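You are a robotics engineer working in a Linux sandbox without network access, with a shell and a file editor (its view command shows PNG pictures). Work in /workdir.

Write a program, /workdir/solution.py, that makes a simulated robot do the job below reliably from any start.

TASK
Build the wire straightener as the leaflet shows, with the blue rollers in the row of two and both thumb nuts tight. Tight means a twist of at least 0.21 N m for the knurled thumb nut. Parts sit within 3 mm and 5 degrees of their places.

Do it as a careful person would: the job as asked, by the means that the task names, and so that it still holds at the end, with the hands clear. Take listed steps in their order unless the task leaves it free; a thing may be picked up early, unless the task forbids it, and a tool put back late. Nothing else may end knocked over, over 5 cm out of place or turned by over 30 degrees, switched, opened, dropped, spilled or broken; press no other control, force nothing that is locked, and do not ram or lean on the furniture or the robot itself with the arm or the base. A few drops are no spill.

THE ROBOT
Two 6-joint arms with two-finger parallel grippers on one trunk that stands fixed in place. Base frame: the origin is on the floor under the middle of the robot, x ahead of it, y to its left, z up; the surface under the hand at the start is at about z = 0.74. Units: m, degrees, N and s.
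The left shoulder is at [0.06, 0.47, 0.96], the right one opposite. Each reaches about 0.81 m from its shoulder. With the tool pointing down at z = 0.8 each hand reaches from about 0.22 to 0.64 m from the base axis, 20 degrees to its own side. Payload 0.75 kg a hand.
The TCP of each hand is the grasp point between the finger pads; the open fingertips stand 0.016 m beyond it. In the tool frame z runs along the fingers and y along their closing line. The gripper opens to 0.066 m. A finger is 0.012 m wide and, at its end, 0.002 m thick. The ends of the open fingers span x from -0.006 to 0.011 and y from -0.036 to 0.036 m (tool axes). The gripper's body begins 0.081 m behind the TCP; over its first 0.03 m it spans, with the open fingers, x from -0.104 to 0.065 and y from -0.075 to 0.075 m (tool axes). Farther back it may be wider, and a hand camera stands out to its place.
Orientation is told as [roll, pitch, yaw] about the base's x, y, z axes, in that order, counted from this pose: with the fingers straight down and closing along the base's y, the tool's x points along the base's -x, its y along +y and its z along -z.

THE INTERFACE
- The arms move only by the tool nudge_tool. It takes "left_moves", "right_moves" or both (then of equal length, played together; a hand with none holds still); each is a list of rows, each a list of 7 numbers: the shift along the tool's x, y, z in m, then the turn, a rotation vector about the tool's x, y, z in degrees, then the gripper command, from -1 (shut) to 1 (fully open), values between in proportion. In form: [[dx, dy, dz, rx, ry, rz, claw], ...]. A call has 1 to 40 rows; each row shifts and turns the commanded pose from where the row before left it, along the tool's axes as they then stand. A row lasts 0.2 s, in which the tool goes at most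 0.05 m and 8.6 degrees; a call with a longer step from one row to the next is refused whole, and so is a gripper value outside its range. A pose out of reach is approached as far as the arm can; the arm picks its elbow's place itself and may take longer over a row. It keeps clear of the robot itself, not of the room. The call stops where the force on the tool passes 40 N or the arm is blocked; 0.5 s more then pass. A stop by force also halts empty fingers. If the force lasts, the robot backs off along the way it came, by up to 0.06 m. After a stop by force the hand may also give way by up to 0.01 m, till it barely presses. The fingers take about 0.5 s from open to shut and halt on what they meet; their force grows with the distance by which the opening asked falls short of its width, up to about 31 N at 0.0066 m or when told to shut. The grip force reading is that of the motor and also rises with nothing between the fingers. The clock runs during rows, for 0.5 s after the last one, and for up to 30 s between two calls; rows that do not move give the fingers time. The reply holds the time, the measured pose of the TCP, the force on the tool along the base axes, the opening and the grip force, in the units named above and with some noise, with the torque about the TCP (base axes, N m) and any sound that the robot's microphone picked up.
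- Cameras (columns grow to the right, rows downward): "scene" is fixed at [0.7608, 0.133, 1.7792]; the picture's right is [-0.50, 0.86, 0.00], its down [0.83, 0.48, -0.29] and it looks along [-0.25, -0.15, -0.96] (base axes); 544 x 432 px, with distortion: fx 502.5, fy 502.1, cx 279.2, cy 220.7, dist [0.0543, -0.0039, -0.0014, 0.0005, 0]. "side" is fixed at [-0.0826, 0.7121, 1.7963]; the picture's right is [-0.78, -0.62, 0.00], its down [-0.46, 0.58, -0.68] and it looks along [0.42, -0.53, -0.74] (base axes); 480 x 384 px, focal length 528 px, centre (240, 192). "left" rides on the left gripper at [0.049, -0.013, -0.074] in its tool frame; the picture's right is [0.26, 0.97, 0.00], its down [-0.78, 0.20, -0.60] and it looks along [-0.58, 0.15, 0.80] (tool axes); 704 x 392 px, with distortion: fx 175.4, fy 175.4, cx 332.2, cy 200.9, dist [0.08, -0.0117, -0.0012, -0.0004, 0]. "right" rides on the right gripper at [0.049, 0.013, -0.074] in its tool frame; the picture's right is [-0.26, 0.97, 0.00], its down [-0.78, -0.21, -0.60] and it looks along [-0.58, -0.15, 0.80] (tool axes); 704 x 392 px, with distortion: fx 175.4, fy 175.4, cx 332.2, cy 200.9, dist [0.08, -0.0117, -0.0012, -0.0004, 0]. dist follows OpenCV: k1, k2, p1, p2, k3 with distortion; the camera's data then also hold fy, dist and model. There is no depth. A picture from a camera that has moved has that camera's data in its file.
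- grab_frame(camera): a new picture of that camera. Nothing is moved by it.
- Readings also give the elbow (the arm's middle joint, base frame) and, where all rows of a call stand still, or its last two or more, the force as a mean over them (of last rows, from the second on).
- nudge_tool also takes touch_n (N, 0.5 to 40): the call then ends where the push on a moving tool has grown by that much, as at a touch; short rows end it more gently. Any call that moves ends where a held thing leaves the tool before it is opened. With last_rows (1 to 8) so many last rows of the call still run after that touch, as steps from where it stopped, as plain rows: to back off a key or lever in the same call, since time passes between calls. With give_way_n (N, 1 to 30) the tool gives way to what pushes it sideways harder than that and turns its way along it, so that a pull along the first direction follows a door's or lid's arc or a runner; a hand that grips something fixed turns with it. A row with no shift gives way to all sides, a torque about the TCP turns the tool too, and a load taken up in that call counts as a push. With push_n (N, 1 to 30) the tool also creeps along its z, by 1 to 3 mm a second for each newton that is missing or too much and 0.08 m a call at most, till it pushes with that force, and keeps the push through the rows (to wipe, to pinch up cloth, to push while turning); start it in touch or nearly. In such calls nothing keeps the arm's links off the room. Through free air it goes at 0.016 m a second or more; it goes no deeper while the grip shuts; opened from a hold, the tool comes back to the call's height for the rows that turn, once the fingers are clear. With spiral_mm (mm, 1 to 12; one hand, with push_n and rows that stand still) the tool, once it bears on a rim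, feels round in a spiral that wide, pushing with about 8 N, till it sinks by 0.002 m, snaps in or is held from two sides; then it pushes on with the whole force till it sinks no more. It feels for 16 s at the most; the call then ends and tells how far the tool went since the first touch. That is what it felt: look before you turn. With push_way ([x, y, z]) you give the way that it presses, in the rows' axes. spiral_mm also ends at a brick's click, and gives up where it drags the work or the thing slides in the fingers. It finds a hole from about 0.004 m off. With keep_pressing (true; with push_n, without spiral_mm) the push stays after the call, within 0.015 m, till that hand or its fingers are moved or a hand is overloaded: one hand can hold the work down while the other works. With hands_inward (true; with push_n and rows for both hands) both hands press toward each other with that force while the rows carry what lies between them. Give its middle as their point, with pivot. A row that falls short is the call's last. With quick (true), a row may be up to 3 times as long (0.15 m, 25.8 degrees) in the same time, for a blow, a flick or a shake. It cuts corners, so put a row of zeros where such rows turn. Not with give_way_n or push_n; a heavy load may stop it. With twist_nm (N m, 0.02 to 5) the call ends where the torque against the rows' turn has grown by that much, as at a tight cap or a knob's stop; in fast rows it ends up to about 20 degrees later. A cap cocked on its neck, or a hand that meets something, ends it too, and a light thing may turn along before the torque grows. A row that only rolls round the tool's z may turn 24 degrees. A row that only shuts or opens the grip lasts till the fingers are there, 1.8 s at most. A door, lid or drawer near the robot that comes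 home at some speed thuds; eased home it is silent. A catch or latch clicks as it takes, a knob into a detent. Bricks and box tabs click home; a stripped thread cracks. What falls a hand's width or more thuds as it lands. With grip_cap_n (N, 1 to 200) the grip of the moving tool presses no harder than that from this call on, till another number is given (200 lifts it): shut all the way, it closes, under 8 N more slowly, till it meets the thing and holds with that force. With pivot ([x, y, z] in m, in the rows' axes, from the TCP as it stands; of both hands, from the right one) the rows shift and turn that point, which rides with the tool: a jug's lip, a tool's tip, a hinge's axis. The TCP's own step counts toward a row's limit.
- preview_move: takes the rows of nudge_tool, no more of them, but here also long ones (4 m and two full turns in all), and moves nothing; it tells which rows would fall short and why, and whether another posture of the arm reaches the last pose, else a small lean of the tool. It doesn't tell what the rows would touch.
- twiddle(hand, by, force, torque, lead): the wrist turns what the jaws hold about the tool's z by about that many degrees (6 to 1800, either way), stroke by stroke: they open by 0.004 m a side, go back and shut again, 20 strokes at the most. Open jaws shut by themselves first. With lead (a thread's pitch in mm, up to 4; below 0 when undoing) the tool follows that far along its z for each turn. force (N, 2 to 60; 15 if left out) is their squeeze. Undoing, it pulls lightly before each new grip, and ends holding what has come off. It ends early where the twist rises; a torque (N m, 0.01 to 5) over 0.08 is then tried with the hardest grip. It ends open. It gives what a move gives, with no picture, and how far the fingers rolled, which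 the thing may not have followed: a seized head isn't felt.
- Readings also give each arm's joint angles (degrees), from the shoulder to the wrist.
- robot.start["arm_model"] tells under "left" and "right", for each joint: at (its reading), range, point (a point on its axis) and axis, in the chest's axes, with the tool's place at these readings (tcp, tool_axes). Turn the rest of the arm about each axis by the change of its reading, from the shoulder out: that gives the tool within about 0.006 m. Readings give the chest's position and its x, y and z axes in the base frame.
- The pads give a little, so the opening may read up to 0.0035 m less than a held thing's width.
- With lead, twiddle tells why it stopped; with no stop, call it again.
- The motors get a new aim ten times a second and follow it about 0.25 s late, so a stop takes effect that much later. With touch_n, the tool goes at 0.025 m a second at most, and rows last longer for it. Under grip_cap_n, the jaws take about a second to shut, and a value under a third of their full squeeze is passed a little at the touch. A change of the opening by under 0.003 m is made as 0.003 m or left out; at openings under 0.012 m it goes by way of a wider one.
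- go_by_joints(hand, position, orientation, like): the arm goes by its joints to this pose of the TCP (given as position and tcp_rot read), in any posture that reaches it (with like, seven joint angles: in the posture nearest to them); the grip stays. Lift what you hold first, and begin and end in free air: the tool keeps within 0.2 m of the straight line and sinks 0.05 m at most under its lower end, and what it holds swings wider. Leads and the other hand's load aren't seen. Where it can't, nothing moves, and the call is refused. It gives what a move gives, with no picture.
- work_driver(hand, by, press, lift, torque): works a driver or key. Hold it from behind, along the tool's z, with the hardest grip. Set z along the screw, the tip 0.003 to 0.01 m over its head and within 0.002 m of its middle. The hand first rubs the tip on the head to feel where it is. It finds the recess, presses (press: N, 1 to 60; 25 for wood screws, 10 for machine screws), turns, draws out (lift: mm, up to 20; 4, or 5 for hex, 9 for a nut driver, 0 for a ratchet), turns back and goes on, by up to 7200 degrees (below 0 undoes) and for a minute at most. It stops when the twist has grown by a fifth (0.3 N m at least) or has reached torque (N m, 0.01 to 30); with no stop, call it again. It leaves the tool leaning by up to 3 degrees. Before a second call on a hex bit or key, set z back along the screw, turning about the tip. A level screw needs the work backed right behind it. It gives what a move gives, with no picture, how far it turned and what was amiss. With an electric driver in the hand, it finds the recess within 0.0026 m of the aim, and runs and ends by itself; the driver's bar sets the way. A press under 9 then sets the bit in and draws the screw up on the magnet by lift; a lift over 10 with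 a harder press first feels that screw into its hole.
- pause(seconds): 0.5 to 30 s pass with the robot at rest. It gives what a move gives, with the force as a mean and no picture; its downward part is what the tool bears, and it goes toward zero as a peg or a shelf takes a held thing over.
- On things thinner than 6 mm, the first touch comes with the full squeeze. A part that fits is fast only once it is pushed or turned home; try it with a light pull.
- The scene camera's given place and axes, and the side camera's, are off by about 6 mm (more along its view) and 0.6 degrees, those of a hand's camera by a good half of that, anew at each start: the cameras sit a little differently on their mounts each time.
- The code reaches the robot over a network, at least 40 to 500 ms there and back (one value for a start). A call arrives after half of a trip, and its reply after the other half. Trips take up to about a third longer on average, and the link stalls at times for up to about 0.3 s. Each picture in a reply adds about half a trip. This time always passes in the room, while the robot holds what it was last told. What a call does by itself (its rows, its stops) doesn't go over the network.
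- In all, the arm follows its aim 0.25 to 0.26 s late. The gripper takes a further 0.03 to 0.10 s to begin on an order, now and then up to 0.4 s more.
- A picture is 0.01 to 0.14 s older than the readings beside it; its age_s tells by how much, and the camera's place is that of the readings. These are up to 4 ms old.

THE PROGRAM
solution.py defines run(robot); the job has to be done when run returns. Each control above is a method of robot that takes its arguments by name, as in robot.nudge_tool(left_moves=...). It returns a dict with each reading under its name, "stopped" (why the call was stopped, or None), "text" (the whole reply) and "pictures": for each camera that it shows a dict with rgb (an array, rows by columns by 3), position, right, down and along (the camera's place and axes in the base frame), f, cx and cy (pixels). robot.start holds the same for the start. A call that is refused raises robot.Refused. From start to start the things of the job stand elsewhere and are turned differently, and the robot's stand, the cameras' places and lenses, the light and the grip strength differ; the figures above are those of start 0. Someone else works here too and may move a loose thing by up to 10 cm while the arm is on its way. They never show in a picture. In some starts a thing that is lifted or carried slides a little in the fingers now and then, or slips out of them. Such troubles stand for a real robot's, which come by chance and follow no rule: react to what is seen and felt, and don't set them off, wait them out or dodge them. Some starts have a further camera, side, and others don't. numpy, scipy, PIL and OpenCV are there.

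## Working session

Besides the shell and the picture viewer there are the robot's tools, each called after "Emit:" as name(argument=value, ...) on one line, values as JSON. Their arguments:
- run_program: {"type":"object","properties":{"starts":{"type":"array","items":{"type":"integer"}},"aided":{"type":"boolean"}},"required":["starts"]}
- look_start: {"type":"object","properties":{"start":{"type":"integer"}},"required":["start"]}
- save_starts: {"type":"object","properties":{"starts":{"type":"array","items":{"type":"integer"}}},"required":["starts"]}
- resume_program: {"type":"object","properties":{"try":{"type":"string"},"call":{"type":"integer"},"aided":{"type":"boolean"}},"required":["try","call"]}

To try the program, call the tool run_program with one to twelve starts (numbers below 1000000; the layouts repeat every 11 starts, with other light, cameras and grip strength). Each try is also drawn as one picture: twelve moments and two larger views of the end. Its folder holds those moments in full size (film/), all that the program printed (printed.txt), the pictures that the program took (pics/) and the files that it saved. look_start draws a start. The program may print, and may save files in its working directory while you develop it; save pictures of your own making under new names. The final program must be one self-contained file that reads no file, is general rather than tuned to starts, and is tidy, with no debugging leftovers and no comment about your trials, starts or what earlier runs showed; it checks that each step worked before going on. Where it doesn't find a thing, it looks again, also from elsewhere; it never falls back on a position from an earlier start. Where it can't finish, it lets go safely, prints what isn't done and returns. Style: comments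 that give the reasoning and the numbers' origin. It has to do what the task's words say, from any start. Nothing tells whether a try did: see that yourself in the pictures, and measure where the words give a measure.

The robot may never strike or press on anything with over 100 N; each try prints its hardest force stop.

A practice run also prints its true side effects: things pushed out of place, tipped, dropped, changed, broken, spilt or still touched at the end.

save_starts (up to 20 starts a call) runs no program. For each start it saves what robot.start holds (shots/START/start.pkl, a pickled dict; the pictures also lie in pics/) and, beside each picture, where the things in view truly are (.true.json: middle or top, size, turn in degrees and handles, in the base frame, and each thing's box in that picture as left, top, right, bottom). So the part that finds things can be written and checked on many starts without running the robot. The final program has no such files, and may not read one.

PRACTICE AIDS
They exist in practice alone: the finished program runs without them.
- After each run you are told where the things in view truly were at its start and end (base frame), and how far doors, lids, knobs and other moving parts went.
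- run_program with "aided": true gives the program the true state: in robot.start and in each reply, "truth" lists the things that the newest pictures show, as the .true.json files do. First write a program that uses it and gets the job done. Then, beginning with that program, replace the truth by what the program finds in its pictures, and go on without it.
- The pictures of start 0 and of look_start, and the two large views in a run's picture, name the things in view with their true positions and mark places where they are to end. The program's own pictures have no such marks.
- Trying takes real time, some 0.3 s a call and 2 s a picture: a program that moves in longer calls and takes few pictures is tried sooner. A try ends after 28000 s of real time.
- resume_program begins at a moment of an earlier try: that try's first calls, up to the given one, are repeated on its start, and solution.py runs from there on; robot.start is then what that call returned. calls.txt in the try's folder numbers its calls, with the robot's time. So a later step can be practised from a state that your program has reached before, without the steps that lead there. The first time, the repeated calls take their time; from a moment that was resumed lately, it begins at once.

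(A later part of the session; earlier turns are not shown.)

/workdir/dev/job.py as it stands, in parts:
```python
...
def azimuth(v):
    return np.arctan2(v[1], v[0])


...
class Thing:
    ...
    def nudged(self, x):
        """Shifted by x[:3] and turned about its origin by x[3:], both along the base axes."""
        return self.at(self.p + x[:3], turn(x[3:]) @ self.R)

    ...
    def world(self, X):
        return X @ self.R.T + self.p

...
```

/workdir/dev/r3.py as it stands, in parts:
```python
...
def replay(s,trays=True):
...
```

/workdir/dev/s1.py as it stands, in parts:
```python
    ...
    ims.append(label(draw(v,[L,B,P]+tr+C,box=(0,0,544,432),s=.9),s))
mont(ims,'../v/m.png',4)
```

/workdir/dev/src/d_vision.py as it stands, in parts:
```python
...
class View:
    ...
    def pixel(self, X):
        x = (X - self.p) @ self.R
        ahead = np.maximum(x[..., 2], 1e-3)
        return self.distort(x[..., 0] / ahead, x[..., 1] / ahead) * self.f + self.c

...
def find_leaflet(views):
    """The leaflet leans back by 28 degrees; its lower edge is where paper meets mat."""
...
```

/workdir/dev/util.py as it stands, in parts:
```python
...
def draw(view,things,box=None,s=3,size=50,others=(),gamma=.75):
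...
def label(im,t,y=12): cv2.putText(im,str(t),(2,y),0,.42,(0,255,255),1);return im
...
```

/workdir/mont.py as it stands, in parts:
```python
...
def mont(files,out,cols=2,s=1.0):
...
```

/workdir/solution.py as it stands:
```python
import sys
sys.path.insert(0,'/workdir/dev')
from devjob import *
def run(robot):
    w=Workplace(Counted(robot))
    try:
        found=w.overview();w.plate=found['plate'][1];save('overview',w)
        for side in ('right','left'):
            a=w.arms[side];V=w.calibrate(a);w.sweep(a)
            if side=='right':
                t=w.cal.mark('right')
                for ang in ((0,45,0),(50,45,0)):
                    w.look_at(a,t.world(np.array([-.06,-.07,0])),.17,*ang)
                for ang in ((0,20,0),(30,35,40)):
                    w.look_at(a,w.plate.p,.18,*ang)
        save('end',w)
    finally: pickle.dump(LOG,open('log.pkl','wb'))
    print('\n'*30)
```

View /workdir/v/m.png

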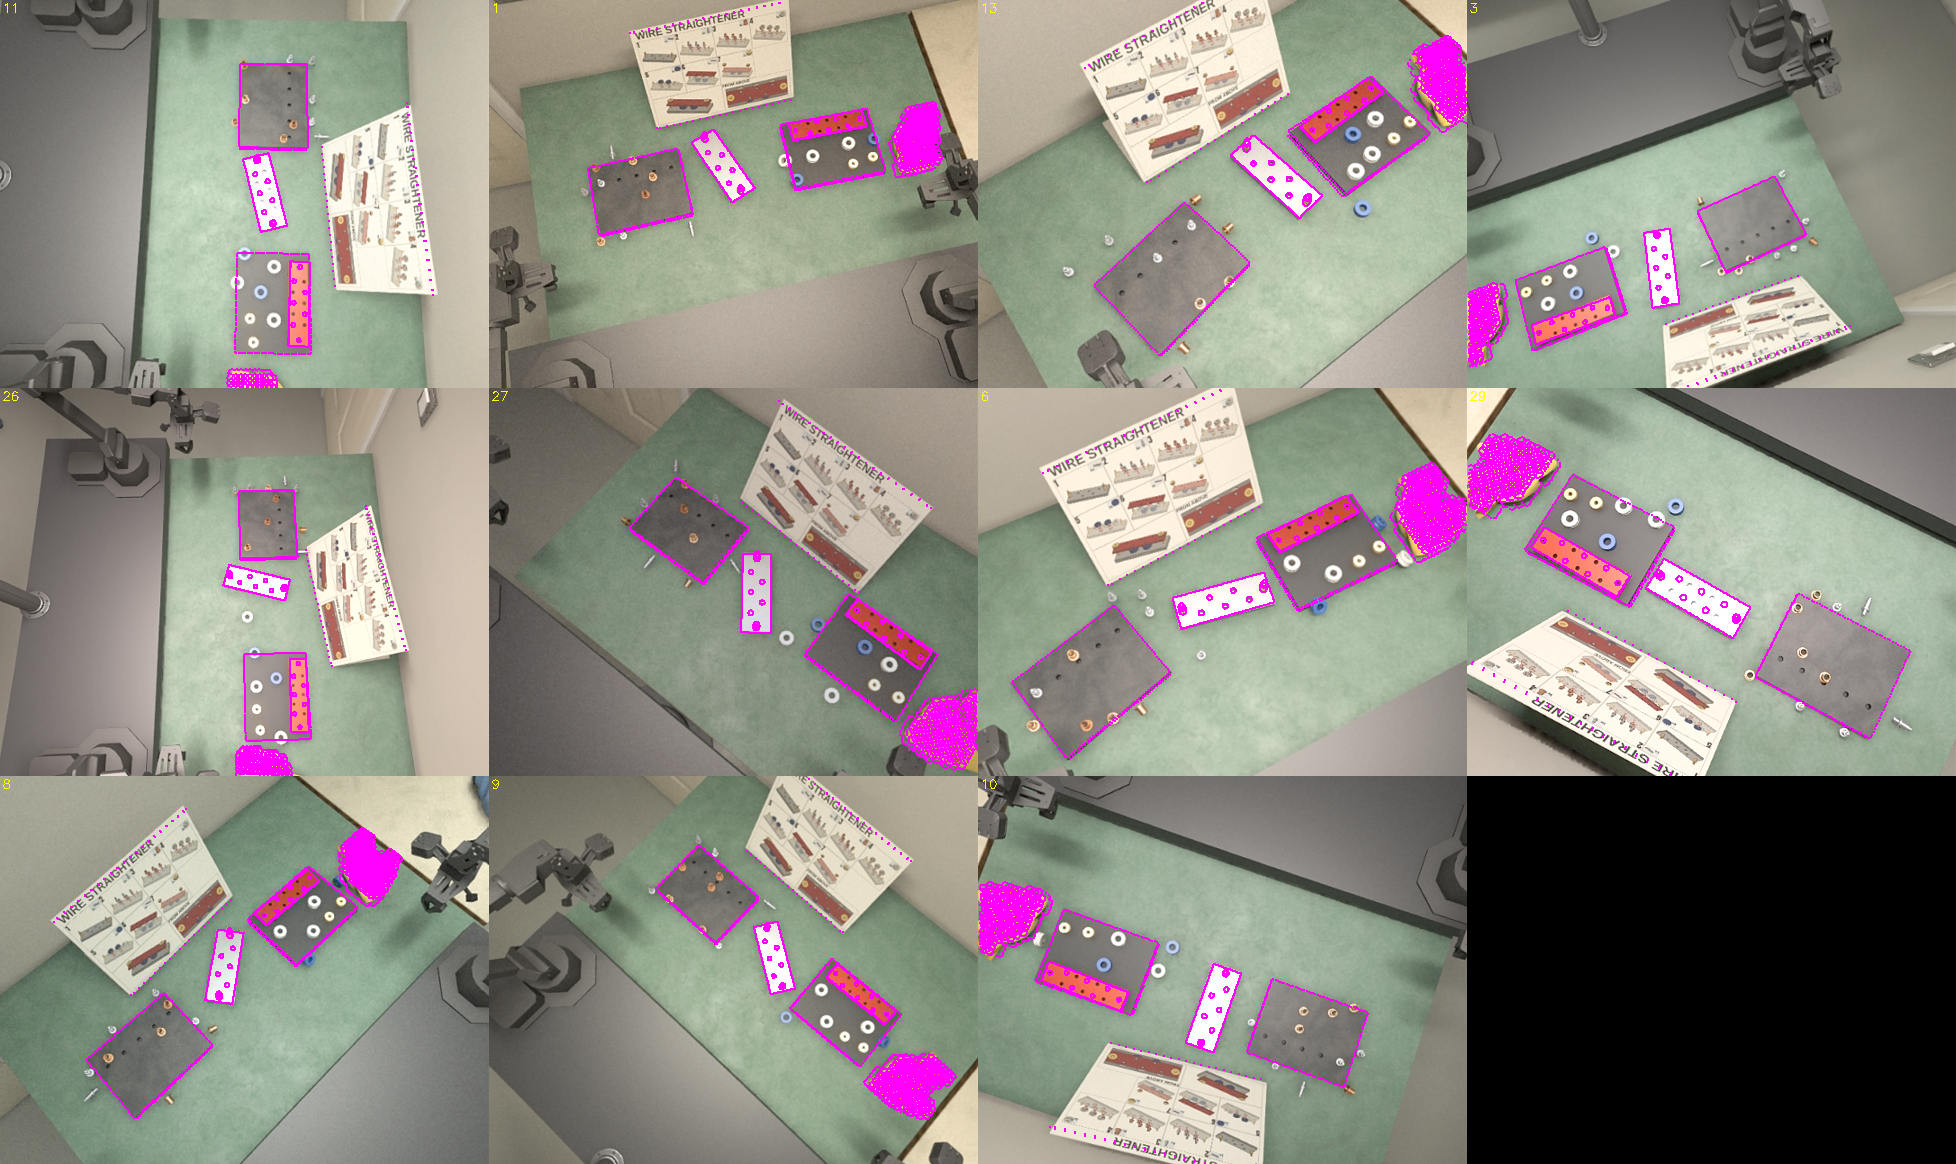

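```bash
cd /workdir/dev; cat > s2.py <<'E'
from r3 import *
ims=[]
for s in (11,26,27,29,3,9):
    w,V=replay(s);L0=w.fixtures[1].nudged(-w.lx)
    out=[s,L0.p[:2]*1e3,'%.0f'%deg(azimuth(L0.R[:,0]))]
    for side in ('right','left',None):
        vs=[v for v in V if v.side==side or side is None];a,L=find_leaflet(vs)
        out+=['|','%.2f'%a,L.p[:2]*1e3,'%.0f'%deg(azimuth(L.R[:,0]))]
    print(*out)
    vs=sorted(V,key=lambda v:norm(v.p-L0.p-[-.03,.15,.2]))[0],sorted(V,key=lambda v:norm(v.p-L0.p-[-.03,-.15,.2]))[0]
    for v in vs:
        im=draw(v,[],box=(150,0,550,250),s=1.2)
        for T,c in ((L0,(255,0,255)),(L,(0,255,255))):
            for u in (v.pixel(T.world(np.c_[np.zeros(43),np.linspace(-.21,.21,43),np.zeros(43)]))-[150,0])*1.2: cv2.circle(im,tuple(u.astype(int)),1,c,-1)
        ims.append(label(im,s))
mont(ims,'../v/m.png',4)
E
python3 s2.py
```

```text
11 [692.8 -72.1] 4 | 0.70 [697. -78.] 4 | 0.52 [691. -24.] 4 | 0.81 [697. -72.] 4
26 [701.4  -3.7] 8 | 0.58 [706. -27.] 8 | 0.60 [700.  18.] 6 | 0.81 [703.  -3.] 8
27 [731.3 -58.1] -4 | 0.56 [730. -63.] -4 | 0.46 [733. -33.] -6 | 0.79 [730. -57.] -4
29 [ 707.2 -108.9] -0 | 0.77 [ 712. -123.] 0 | 0.45 [709. -93.] 0 | 0.91 [ 712. -105.] 0
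3 [712.7 104.5] -2 | 0.36 [718.  81.] 0 | 0.75 [727. 123.] -4 | 0.82 [727. 105.] -2
9 [725.3 164.5] -0 | 0.30 [ 796. -312.] 6 | 0.83 [727. 162.] 0 | 0.93 [727. 159.] 0
```

View /workdir/v/m.png

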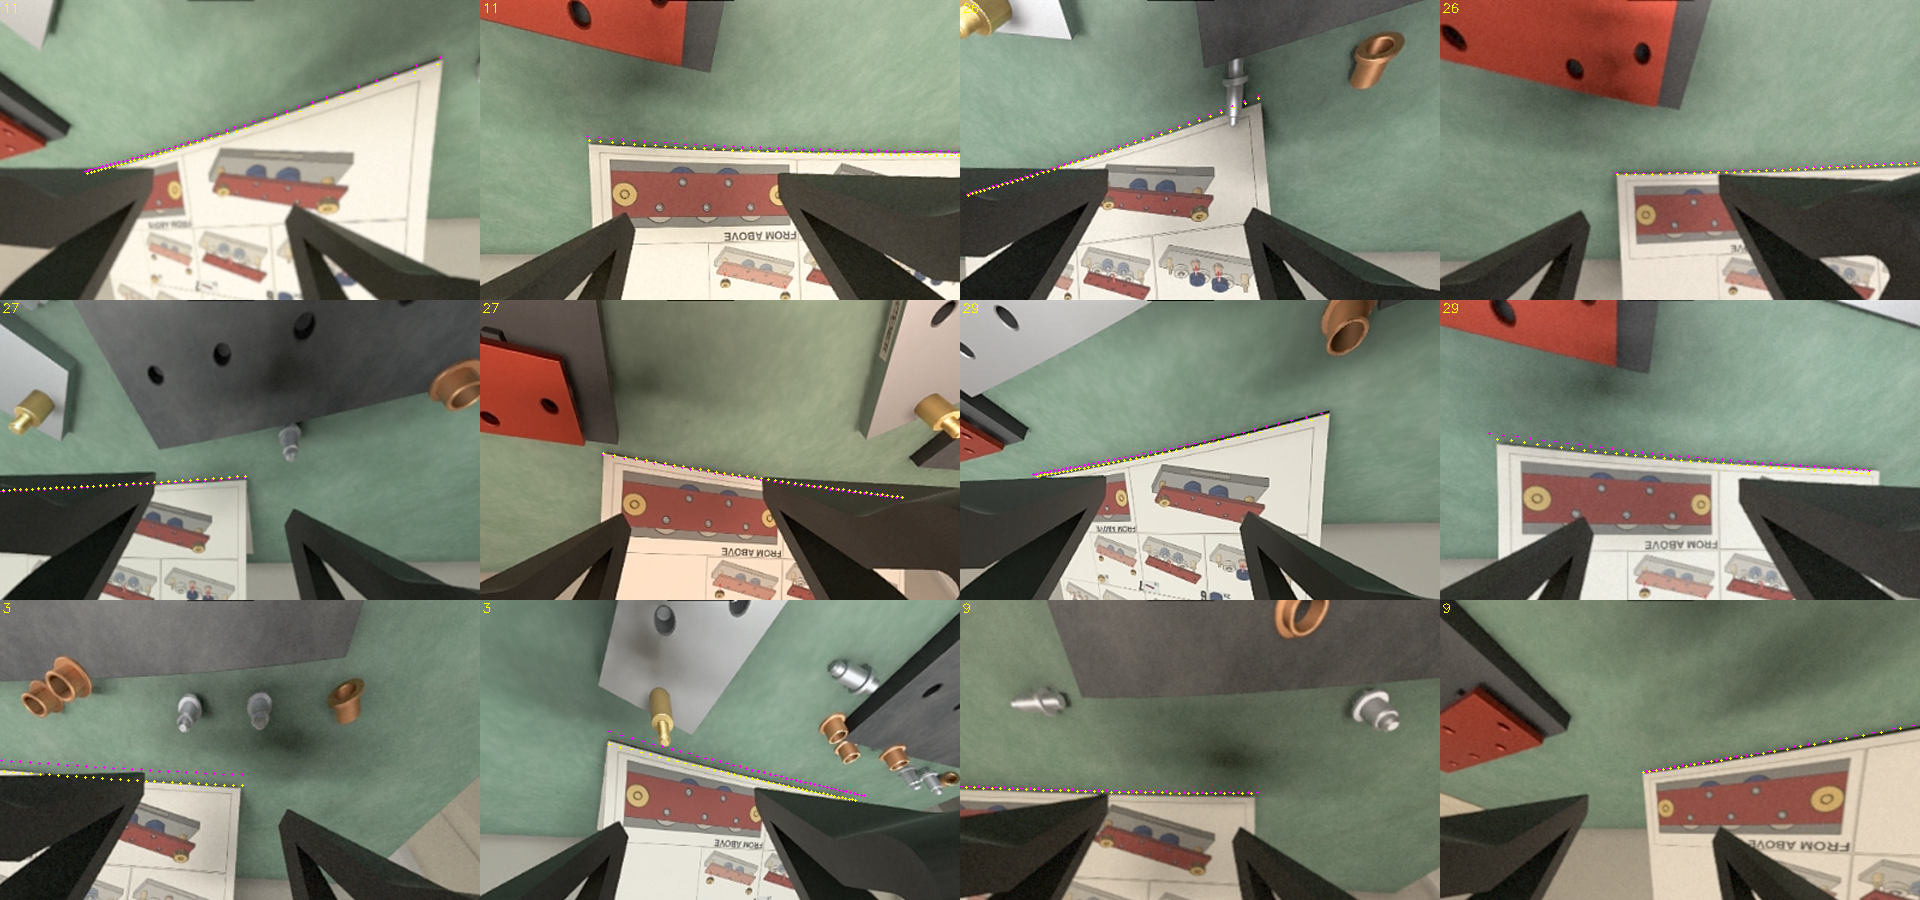

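```bash
cd /workdir; for r in 010 011 012; do echo == $r; cut -c1-330 runs/${r}_start0/printed.txt | grep -v "^  truth\|sight\|look" | head -48; done; cat runs/012_start0/solution.py; nproc; free -m
```

```text
== 010
axle 0
  picked gap 0.0105 err [-0.88 -1.43 -0.69] moved [0.09 0.49 0.2 ]
  hover [ 0.82  0.81 12.91] [ 0.5 -0.8 -1.2]
  plain [ 1.51 -0.08  2.51] [0.5 1.  0.3]
  spiral [ 2.6  -1.42 -2.16] [-5.   6.  12.1] 0.0105 17.6 s 33.9 real the left tool went since the first touch: [0.0006, -0.0004, -0.002]
  released moved [-0.25  0.72  0.03] 
axle 1
  picked gap 0.0105 err [-1.98 -0.62 -2.18] moved [-1.5   0.55 -0.47]
  hover [-0.47  0.54 13.33] [ 1.4 -3.1 -1.1]
  plain [ 1.44 -1.06  0.54] [0.6 0.1 1.3]
  released moved [ 0.1   0.21 -0.89] 
axle 2
  picked gap 0.0105 err [-0.65  1.3  -0.99] moved [ 0.64  1.12 -0.17]
  hover [ 3.58  0.03 14.73] [ 0.5 -1.5 -2. ]
  spiral [-1.18 -0.33  0.77] [ 0.5 -0.6  3.2] 0.0105 6.5 s 13.2 real the left tool went since the first touch: [-0.0049, 0.0005, -0.012] | stopped in row 3 (left hand): it sank and bears again, or is held from two sides; the commanded pose is now the measured one
  released moved [-0.13 -0.12 -1.12] 
axle 3
  picked gap 0.0105 err [ 1.4  -0.8   0.56] moved [ 0.31  0.39 -0.3 ]
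  hover [ 1.69  2.03 15.29] [ 1.3 -2.7 -0.9]
  spiral [-1.79  3.43  3.64] [-0.5 -0.4  0.1] 0.0105 6.0 s 10.5 real the left tool went since the first touch: [-0.004, 0.0032, -0.0086] | stopped in row 3 (left hand): it sank and bears again, or is held from two sides; the commanded pose is now the measured one
  released moved [ 0.79 -0.53  0.48] 
checkpoint axles 182
== 011
bush 0
  picked gap 0.0147 err [-1.59  0.93 -0.47] moved [ 0.03  0.23 -0.09]
  hover [ 1.2   0.94 32.89] [-0.4  2.6 -0.8]
  plain [ 2.37 -5.82 14.49] [-4.   5.5 15. ]
  spiral [ 1.69 -4.45  8.35] [-0.8 -0.2 -0.7] 0.015 11.7 s 24.1 real the left tool went since the first touch: [-0.0005, 0.0013, -0.0062] | stopped in row 3 (left hand): it sank and bears again, or is held from two sides; the commanded pose is now the measured one
  released moved [-0.53 -0.8   0.48] 
bush 1
  picked gap 0.015 err [ 0.78 -2.39  1.03] moved [ 0.87 -0.64  0.67]
  hover [ 1.93  0.03 31.82] [ 1.8 -2.9 -1.4]
  plain [1.93 0.31 1.97] [-0.3  0.8  2.4]
  released moved [-0.4   0.92 -3.07] 
bush 2
  picked gap 0.0147 err [-0.4  -0.37  0.27] moved [ 0.5  -0.11  0.19]
  hover [ 0.1   3.01 29.92] [-0.1  0.6 -0.8]
  plain [0.01 0.16 2.53] [-1.4  1.4  1.2]
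  spiral [ 1.54 -1.67 -0.36] [-6.8  9.  15.4] 0.0147 17.6 s 38.5 real the left tool went since the first touch: [0.0006, -0.0003, -0.0018]
  released moved [-0.12 -0.51  0.28] 
bush 3
  picked gap 0.0 err [ 0.71 -0.18  0.3 ] moved [-0.1  0.   0.1]
  hover [-0.08  0.36 30.87] [ 0.   0.3 -1.2]
  plain [ 2.09 -5.9  24.34] [-6.3 10.3 19.2]
  spiral [ 0.37 -1.49 23.35] [ 0.1  0.  10.1] 0.0 17.0 s 33.9 real the left tool went since the first touch: [-0.0018, 0.0044, -0.0009]
  released moved [ 1.27 -1.45  1.36] 
roller 0
  picked gap 0.0348 err [-0.17  0.01 -0.06] moved [0.3 0.2 0.1]
  hover [ 0.49  0.   30.05] [-0.4 -0.4 -0.2]
  plain [ 1.92  0.33 15.55] [-5.  -8.8 22.2]
  spiral [ 0.77 -2.31 -0.39] [-0.2 -1.  -0.7] 0.0348 3.3 s 9.3 real the right tool went since the first touch: [-0.0014, -0.0032, -0.0154] | stopped in row 3 (right hand): it sank and bears again, or is held from two sides; the commanded pose is now the measured one
  released moved [0.52 0.69 0.23] 
roller 1
  picked gap 0.0348 err [-0.32 -0.05 -0.33] moved [-0.1 -0.1  0.1]
  hover [ 0.36  0.21 28.05] [ 1.7  2.7 -2.3]
  plain [ 2.49  1.35 18.26] [-4.4 -6.4 17.7]
  spiral [ 3.    1.85 18.16] [ 1.5  1.7 10.2] 0.0348 17.1 s 45.1 real the right tool went since the first touch: [0.0004, 0.0006, 0.0]
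  released moved [-2.15 -1.72 -3.38] 
roller 2
  picked gap 0.0345 err [-0.07  0.51 -0.29] moved [-0.3  -0.69 -0.32]
  hover [ 0.45  0.14 26.81] [ 0.4  1.  -0.7]
  plain [ 2.55  2.06 18.5 ] [-5.  -7.7 20.3]
  spiral [ 1.81  4.21 18.98] [ 3.1 -1.6  9.5] 0.0345 17.0 s 44.6 real the right tool went since the first touch: [-0.0006, 0.0022, 0.0007]
  released moved [-8.12  4.58 -3.88] 
roller 3
  picked gap 0.0345 err [0.39 0.71 0.61] moved [0.71 0.48 0.13]
  hover [-0.75 -0.93 28.69] [ 2.2  2.  -2.1]
  plain [ 0.5  -0.27  1.59] [-2.3 -0.2  1.6]
  released moved [-0.62  0.11 -1.02] 
checkpoint rollers 406
== 012
pause [-0.7  -0.29 -0.8 ] [ 0.04 -0.02  0.23 -0.   -0.2  -0.06]
pause [-0.91 -0.49 -1.22] [ 0.04  0.03  0.22 -0.01 -0.16 -0.05]
pause [-1.21 -0.59 -1.42] [ 0.06  0.01  0.31 -0.01 -0.22 -0.03]
pause [-1.51 -0.69 -1.74] [ 0.08  0.06  0.3  -0.01 -0.16 -0.01]
pause [-1.63 -0.77 -1.94] [ 0.13  0.06  0.35 -0.13 -0.21  0.1 ]
zero  [-1.62 -0.88 -2.34] [ 0.12  0.09  0.39 -0.13 -0.28  0.09]
zero  [-1.73 -0.87 -2.44] [ 0.13  0.09  0.41 -0.13 -0.3   0.1 ]
zero  [-1.83 -0.87 -2.54] [ 0.14  0.09  0.43 -0.13 -0.33  0.11]
zero  [-1.83 -0.87 -2.55] [ 0.14  0.14  0.34 -0.14 -0.18  0.02]
zero  [-1.93 -0.97 -2.65] [ 0.14  0.13  0.38 -0.14 -0.22  0.02]
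updown [-1.24  0.33 -1.4 ] [ 0.19  0.05  0.23 -0.12 -0.29  0.05]
updown [-1.04  0.53 -2.39] [ 0.18  0.15  0.28 -0.12 -0.54  0.05]
updown [-0.95  1.24 -1.7 ] [ 0.24  0.22 -0.   -0.12 -0.22  0.1 ]
updown [-1.44  0.44 -0.8 ] [ 0.22 -0.02  0.23 -0.12 -0.21 -0.02]
updown [-1.64  0.14 -1.  ] [ 0.21 -0.05  0.33 -0.13 -0.28 -0.02]
updown [-1.05  1.04  0.1 ] [ 0.23 -0.01 -0.   -0.12  0.01 -0.  ]
updown [-0.75  1.34 -1.3 ] [ 0.23  0.21 -0.07 -0.12 -0.14 -0.  ]
updown+still [-1.54  1.13 -0.72] [ 0.24  0.09 -0.   -0.    0.01  0.04]
updown+still [-1.54  1.23 -0.22] [ 0.25  0.05 -0.04 -0.    0.09  0.05]
updown+still [-1.94  0.83 -1.54] [ 0.26  0.16  0.07 -0.01 -0.03  0.06]
updown+still [-1.74  1.13 -1.12] [ 0.26  0.11  0.05 -0.   -0.07  0.06]
y.5 [-1.85  1.03 -1.34] [ 0.26  0.17  0.   -0.01  0.03  0.07]
y.5 [-1.95  0.93 -1.54] [ 0.27  0.17  0.05 -0.01 -0.02 -0.03]
y.5 [-2.05  0.83 -1.64] [ 0.27  0.16  0.09 -0.01 -0.05 -0.02]
y.5 [-2.15  0.84 -1.84] [ 0.28  0.17  0.12 -0.01 -0.09 -0.02]
y.5 [-2.25  0.74 -2.04] [ 0.28  0.17  0.17 -0.01 -0.14 -0.01]
y.5 [-2.65  0.14 -2.47] [ 0.26  0.22  0.18 -0.02 -0.   -0.02]
y.5 [-3.46  0.65 -2.67] [ 0.38  0.21  0.24 -0.02 -0.05  0.09]
y.5 [-3.67  0.65 -2.77] [ 0.4   0.2   0.29 -0.02 -0.09  0.11]
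y.5 [-4.18  1.16 -2.97] [ 0.49  0.22  0.29 -0.01 -0.11  0.2 ]
y.5 [-4.49  1.37 -3.07] [ 0.54  0.22  0.31 -0.01 -0.13  0.24]
y.5 [-4.6   1.67 -3.17] [ 0.57  0.26  0.27 -0.   -0.13  0.28]
y.5 [-4.7   1.67 -3.27] [ 0.58  0.26  0.29 -0.   -0.15  0.29]
y.5 [-4.91  2.08 -3.37] [ 0.64  0.29  0.25 -0.   -0.15  0.34]
y.5 [-5.63  2.79 -3.35] [ 0.76  0.24  0.34  0.01 -0.28  0.46]
z.5 [-5.73  2.8  -3.47] [ 0.77  0.3   0.27  0.01 -0.17  0.47]
z.5 [-6.04  2.9  -3.57] [ 0.81  0.29  0.31  0.01 -0.2   0.51]
z.5 [-6.04  3.   -3.67] [ 0.82  0.31  0.29  0.01 -0.2   0.51]
z.5 [-6.14  3.   -3.67] [ 0.83  0.3   0.31  0.01 -0.21  0.52]
z.5 [-6.14  3.41 -3.85] [ 0.86  0.31  0.33  0.02 -0.34  0.55]
z.5 [-6.25  3.41 -3.95] [ 0.87  0.31  0.36  0.02 -0.37  0.56]
z.5 [-6.35  3.41 -4.05] [ 0.88  0.31  0.38  0.02 -0.39  0.57]
z.5 [-5.85  3.7  -6.06] [ 0.86  0.62  0.29  0.02 -0.6   0.55]
z.5 [-6.05  3.4  -6.38] [ 0.85  0.65  0.3   0.01 -0.55  0.55]
z.5 [-5.95  3.6  -6.56] [ 0.86  0.65  0.34  0.02 -0.69  0.56]
import sys
sys.path.insert(0,'/workdir/dev')
from mech import *
def run(robot):
    robot=Counted(robot)
    cal,arms,_=load('/workdir/runs/009_start0/dragged.pkl',robot);a=arms['right']
    P=np.array([.36,-.15,.82]);R=tool_axes(bearing('right',P),0)
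    a.swing(cal.joints('right',P+[0,0,.03],R));a.line(P,R,.005)
    p0,q0=a.pose()[0],a.q
    def show(t,r):
        a.take(r);print(t,(a.pose()[0]-p0)*1e3,deg(a.q-q0))
    for k in range(5): show('pause',robot.pause(seconds=1))
    for k in range(5): show('zero ',robot_call(a,[[0]*6+[1]]))
    for k in range(7): show('updown',robot_call(a,[[0,0,-.01,0,0,0,1]]*3+[[0,0,.003,0,0,0,1]]*10))
    for k in range(4): show('updown+still',robot_call(a,[[0,0,-.01,0,0,0,1]]*3+[[0,0,.003,0,0,0,1]]*10+[[0]*6+[1]]*4))
    for k in range(14): show('y.5',robot_call(a,[[0,.0005,0,0,0,0,1]]))
    for k in range(10): show('z.5',robot_call(a,[[0,0,.0005,0,0,0,1]]))
2
               total        used        free      shared  buff/cache   available
Mem:            3984         353        3475          13         377        3630
Swap:              0           0           0
```

```bash
cd /workdir; cat runs/009_start0/solution.py; cut -c1-200 runs/009_start0/printed.txt | head -40
```

```text
import sys
sys.path.insert(0,'/workdir/dev')
from arm import *
def run(robot):
  try: main(Counted(robot))
  finally: pickle.dump(LOG,open('log.pkl','wb'))
def main(robot):
    rng=np.random.default_rng(0)
    cal=Calibration();b=truth(robot.start,'base')[0]
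    cal.set_base([*b['centre'][:2],rad(b['yaw'])],[.0005,.0005,.005]);B,Rb=cal.base()
    arms={s:Arm(robot,s,cal) for s in SIGN};L,Rr=arms['left'],arms['right']
    park(L)
    for a in (Rr,L):
        for q in calib_poses(a.side,B,cal.x[-1],5,rng,MOUNT[a.side]):
            a.swing(q);v,x,hit,seen,m=track_base(cal,a.look('cal'))
        if a is Rr: park(a)
    P=np.array([.33,0,.87]);R=tool_axes(bearing('left',P),rad(20))
    L.swing(cal.joints('left',P,R))
    for k in range(4):
        print('target',k);L.settle(P+rng.normal(0,.002,3)*(k>0),R,tol=.0002,tries=3,say=True)
    B,Rb=cal.base();S=min((B+Rb@[s*.094,0,0] for s in (-1,1)),key=lambda s:s[0])
    R=tool_axes(bearing('left',S),rad(15),rad(20));G=S+[0,0,.012]-R@[.003,0,.012]
    print('closing',R[:,1])
    L.grip(.04);L.swing(cal.joints('left',G+[0,0,.06],R));L.settle(G+[0,0,.06],R,.001);L.line(G,R,.012);L.settle(G,R,.001)
    L.grip(0)
    for w in ([.42,.04],[.36,-.01],[.30,-.055],[.25,-.075],[.22,-.075]):
        S1=np.array([*w,S[2]]);G1=S1+[0,0,.012]-R@[.003,0,.012]
        L.line(G1,R,.01,free=0);L.look('drag');print(w,(L.pose()[0]-G1)*1e3,L.force,L.gap,[(t['centre'],t['yaw']) for t in truth(LOG[-1],'base')])
    L.line(*L.pose(),free=0);L.grip(.04);L.line(L.pose()[0]+[0,0,.08],R)
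    L.swing(cal.joints('left',np.array([.33,-.02,.89]),tool_axes(rad(-90),0)));L.look('after')
    b=truth(LOG[-1],'base')[0];cal.set_base([*b['centre'][:2],rad(b['yaw'])],[.003,.003,.02]);B=cal.base()[0]
    for a in (L,Rr):
        for d in (-.03,.03):
            P=B+[d,0,.1];az=bearing(a.side,P);P=P+heading(az)*.02
            a.swing(cal.joints(a.side,P,tool_axes(az,rad(25 if a is L else 8))))
            v,x,hit,seen,m=track_base(cal,a.look('after'));print(hit.sum(),seen.sum(),x[:3]*1e3,deg(x[3:]),cal.x[-3:]*[1e3,1e3,57.3])
        park(a)
    save('dragged',robot,cal,arms)
target 0
   settle [-0.14  1.06 -1.83] [ 0.27 -0.19 -0.  ]
   settle [-0.23  1.78 -1.52] [ 0.49  0.04 -0.03]
   settle [ 0.54  0.54 -0.65] [ 0.05 -0.2   0.06]
   end    [0.76 0.16 0.45] [ 0.14 -0.15 -0.03]
target 1
   settle [ 0.35 -0.31 -1.12] [ 0.14 -0.15 -0.03]
   settle [ 0.44 -0.42 -0.93] [ 0.05 -0.2  -0.03]
   settle [-0.03  0.81 -1.1 ] [ 0.41 -0.01 -0.02]
   end    [-0.03  0.71 -0.9 ] [ 0.41 -0.01 -0.02]
target 2
   settle [-2.05 -0.99  0.7 ] [ 0.41 -0.01 -0.02]
   settle [ 0.59 -0.42  0.96] [ 0.14 -0.14 -0.13]
   settle [ 0.47 -0.34  0.05] [-0.04 -0.23 -0.14]
   end    [-0.15 -0.53  0.03] [-0.17  0.01  0.05]
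target 3
   settle [ 1.94 -1.55  2.83] [-0.17  0.01  0.05]
   settle [ 1.19 -0.07 -0.56] [-0.17  0.02  0.03]
   settle [ 0.42  1.26 -1.03] [0.18 0.21 0.04]
   end    [ 0.44  0.36 -0.13] [0.14 0.07 0.08]
closing [0.88 0.46 0.09]
[0.42, 0.04] [34.18 30.58 -0.75] [9.  6.  0.4] 0.0159 [([0.491, -0.014, 0.77], -67.0)]
[0.36, -0.01] [34.28 30.32 -1.53] [-0.3 17.3  6.7] 0.0156 [([0.46, -0.04, 0.77], -44.0)]
[0.3, -0.055] [35.07 17.57 -1.25] [ 7.3  6.4 -0.1] 0.0153 [([0.42, -0.062, 0.77], -21.0)]
[0.25, -0.075] [53.35 18.81 -0.3 ] [11.   6.   0.2] 0.0138 [([0.39, -0.066, 0.77], -12.0)]
  !! None ["left hand out of reach, approached as far as the arm can: row 9 (row 9: the arm would meet the robot's body; short by 0.005 m and 0.0 degrees)"]
[0.22, -0.075] [67.2  19.52  0.47] [15.4 -1.4 -2.3] 0.0132 [([0.368, -0.061, 0.77], -9.0)]
163 179 [-0.26  0.88 -0.68] [ 0.09 -0.02 -0.31] [356.3  -62.22  -5.7 ]
101 114 [ 0.09 -0.12 -0.11] [-0.01 -0.03 -0.02] [356.17 -62.14  -5.68]
162 204 [ 0.57  0.22 -0.83] [ 0.03 -0.1   0.1 ] [355.55 -62.21  -5.75]
113 136 [ 0.01 -0.05 -0.01] [ 0.02 -0.03  0.05] [355.52 -62.21  -5.76]
checkpoint dragged 68
```

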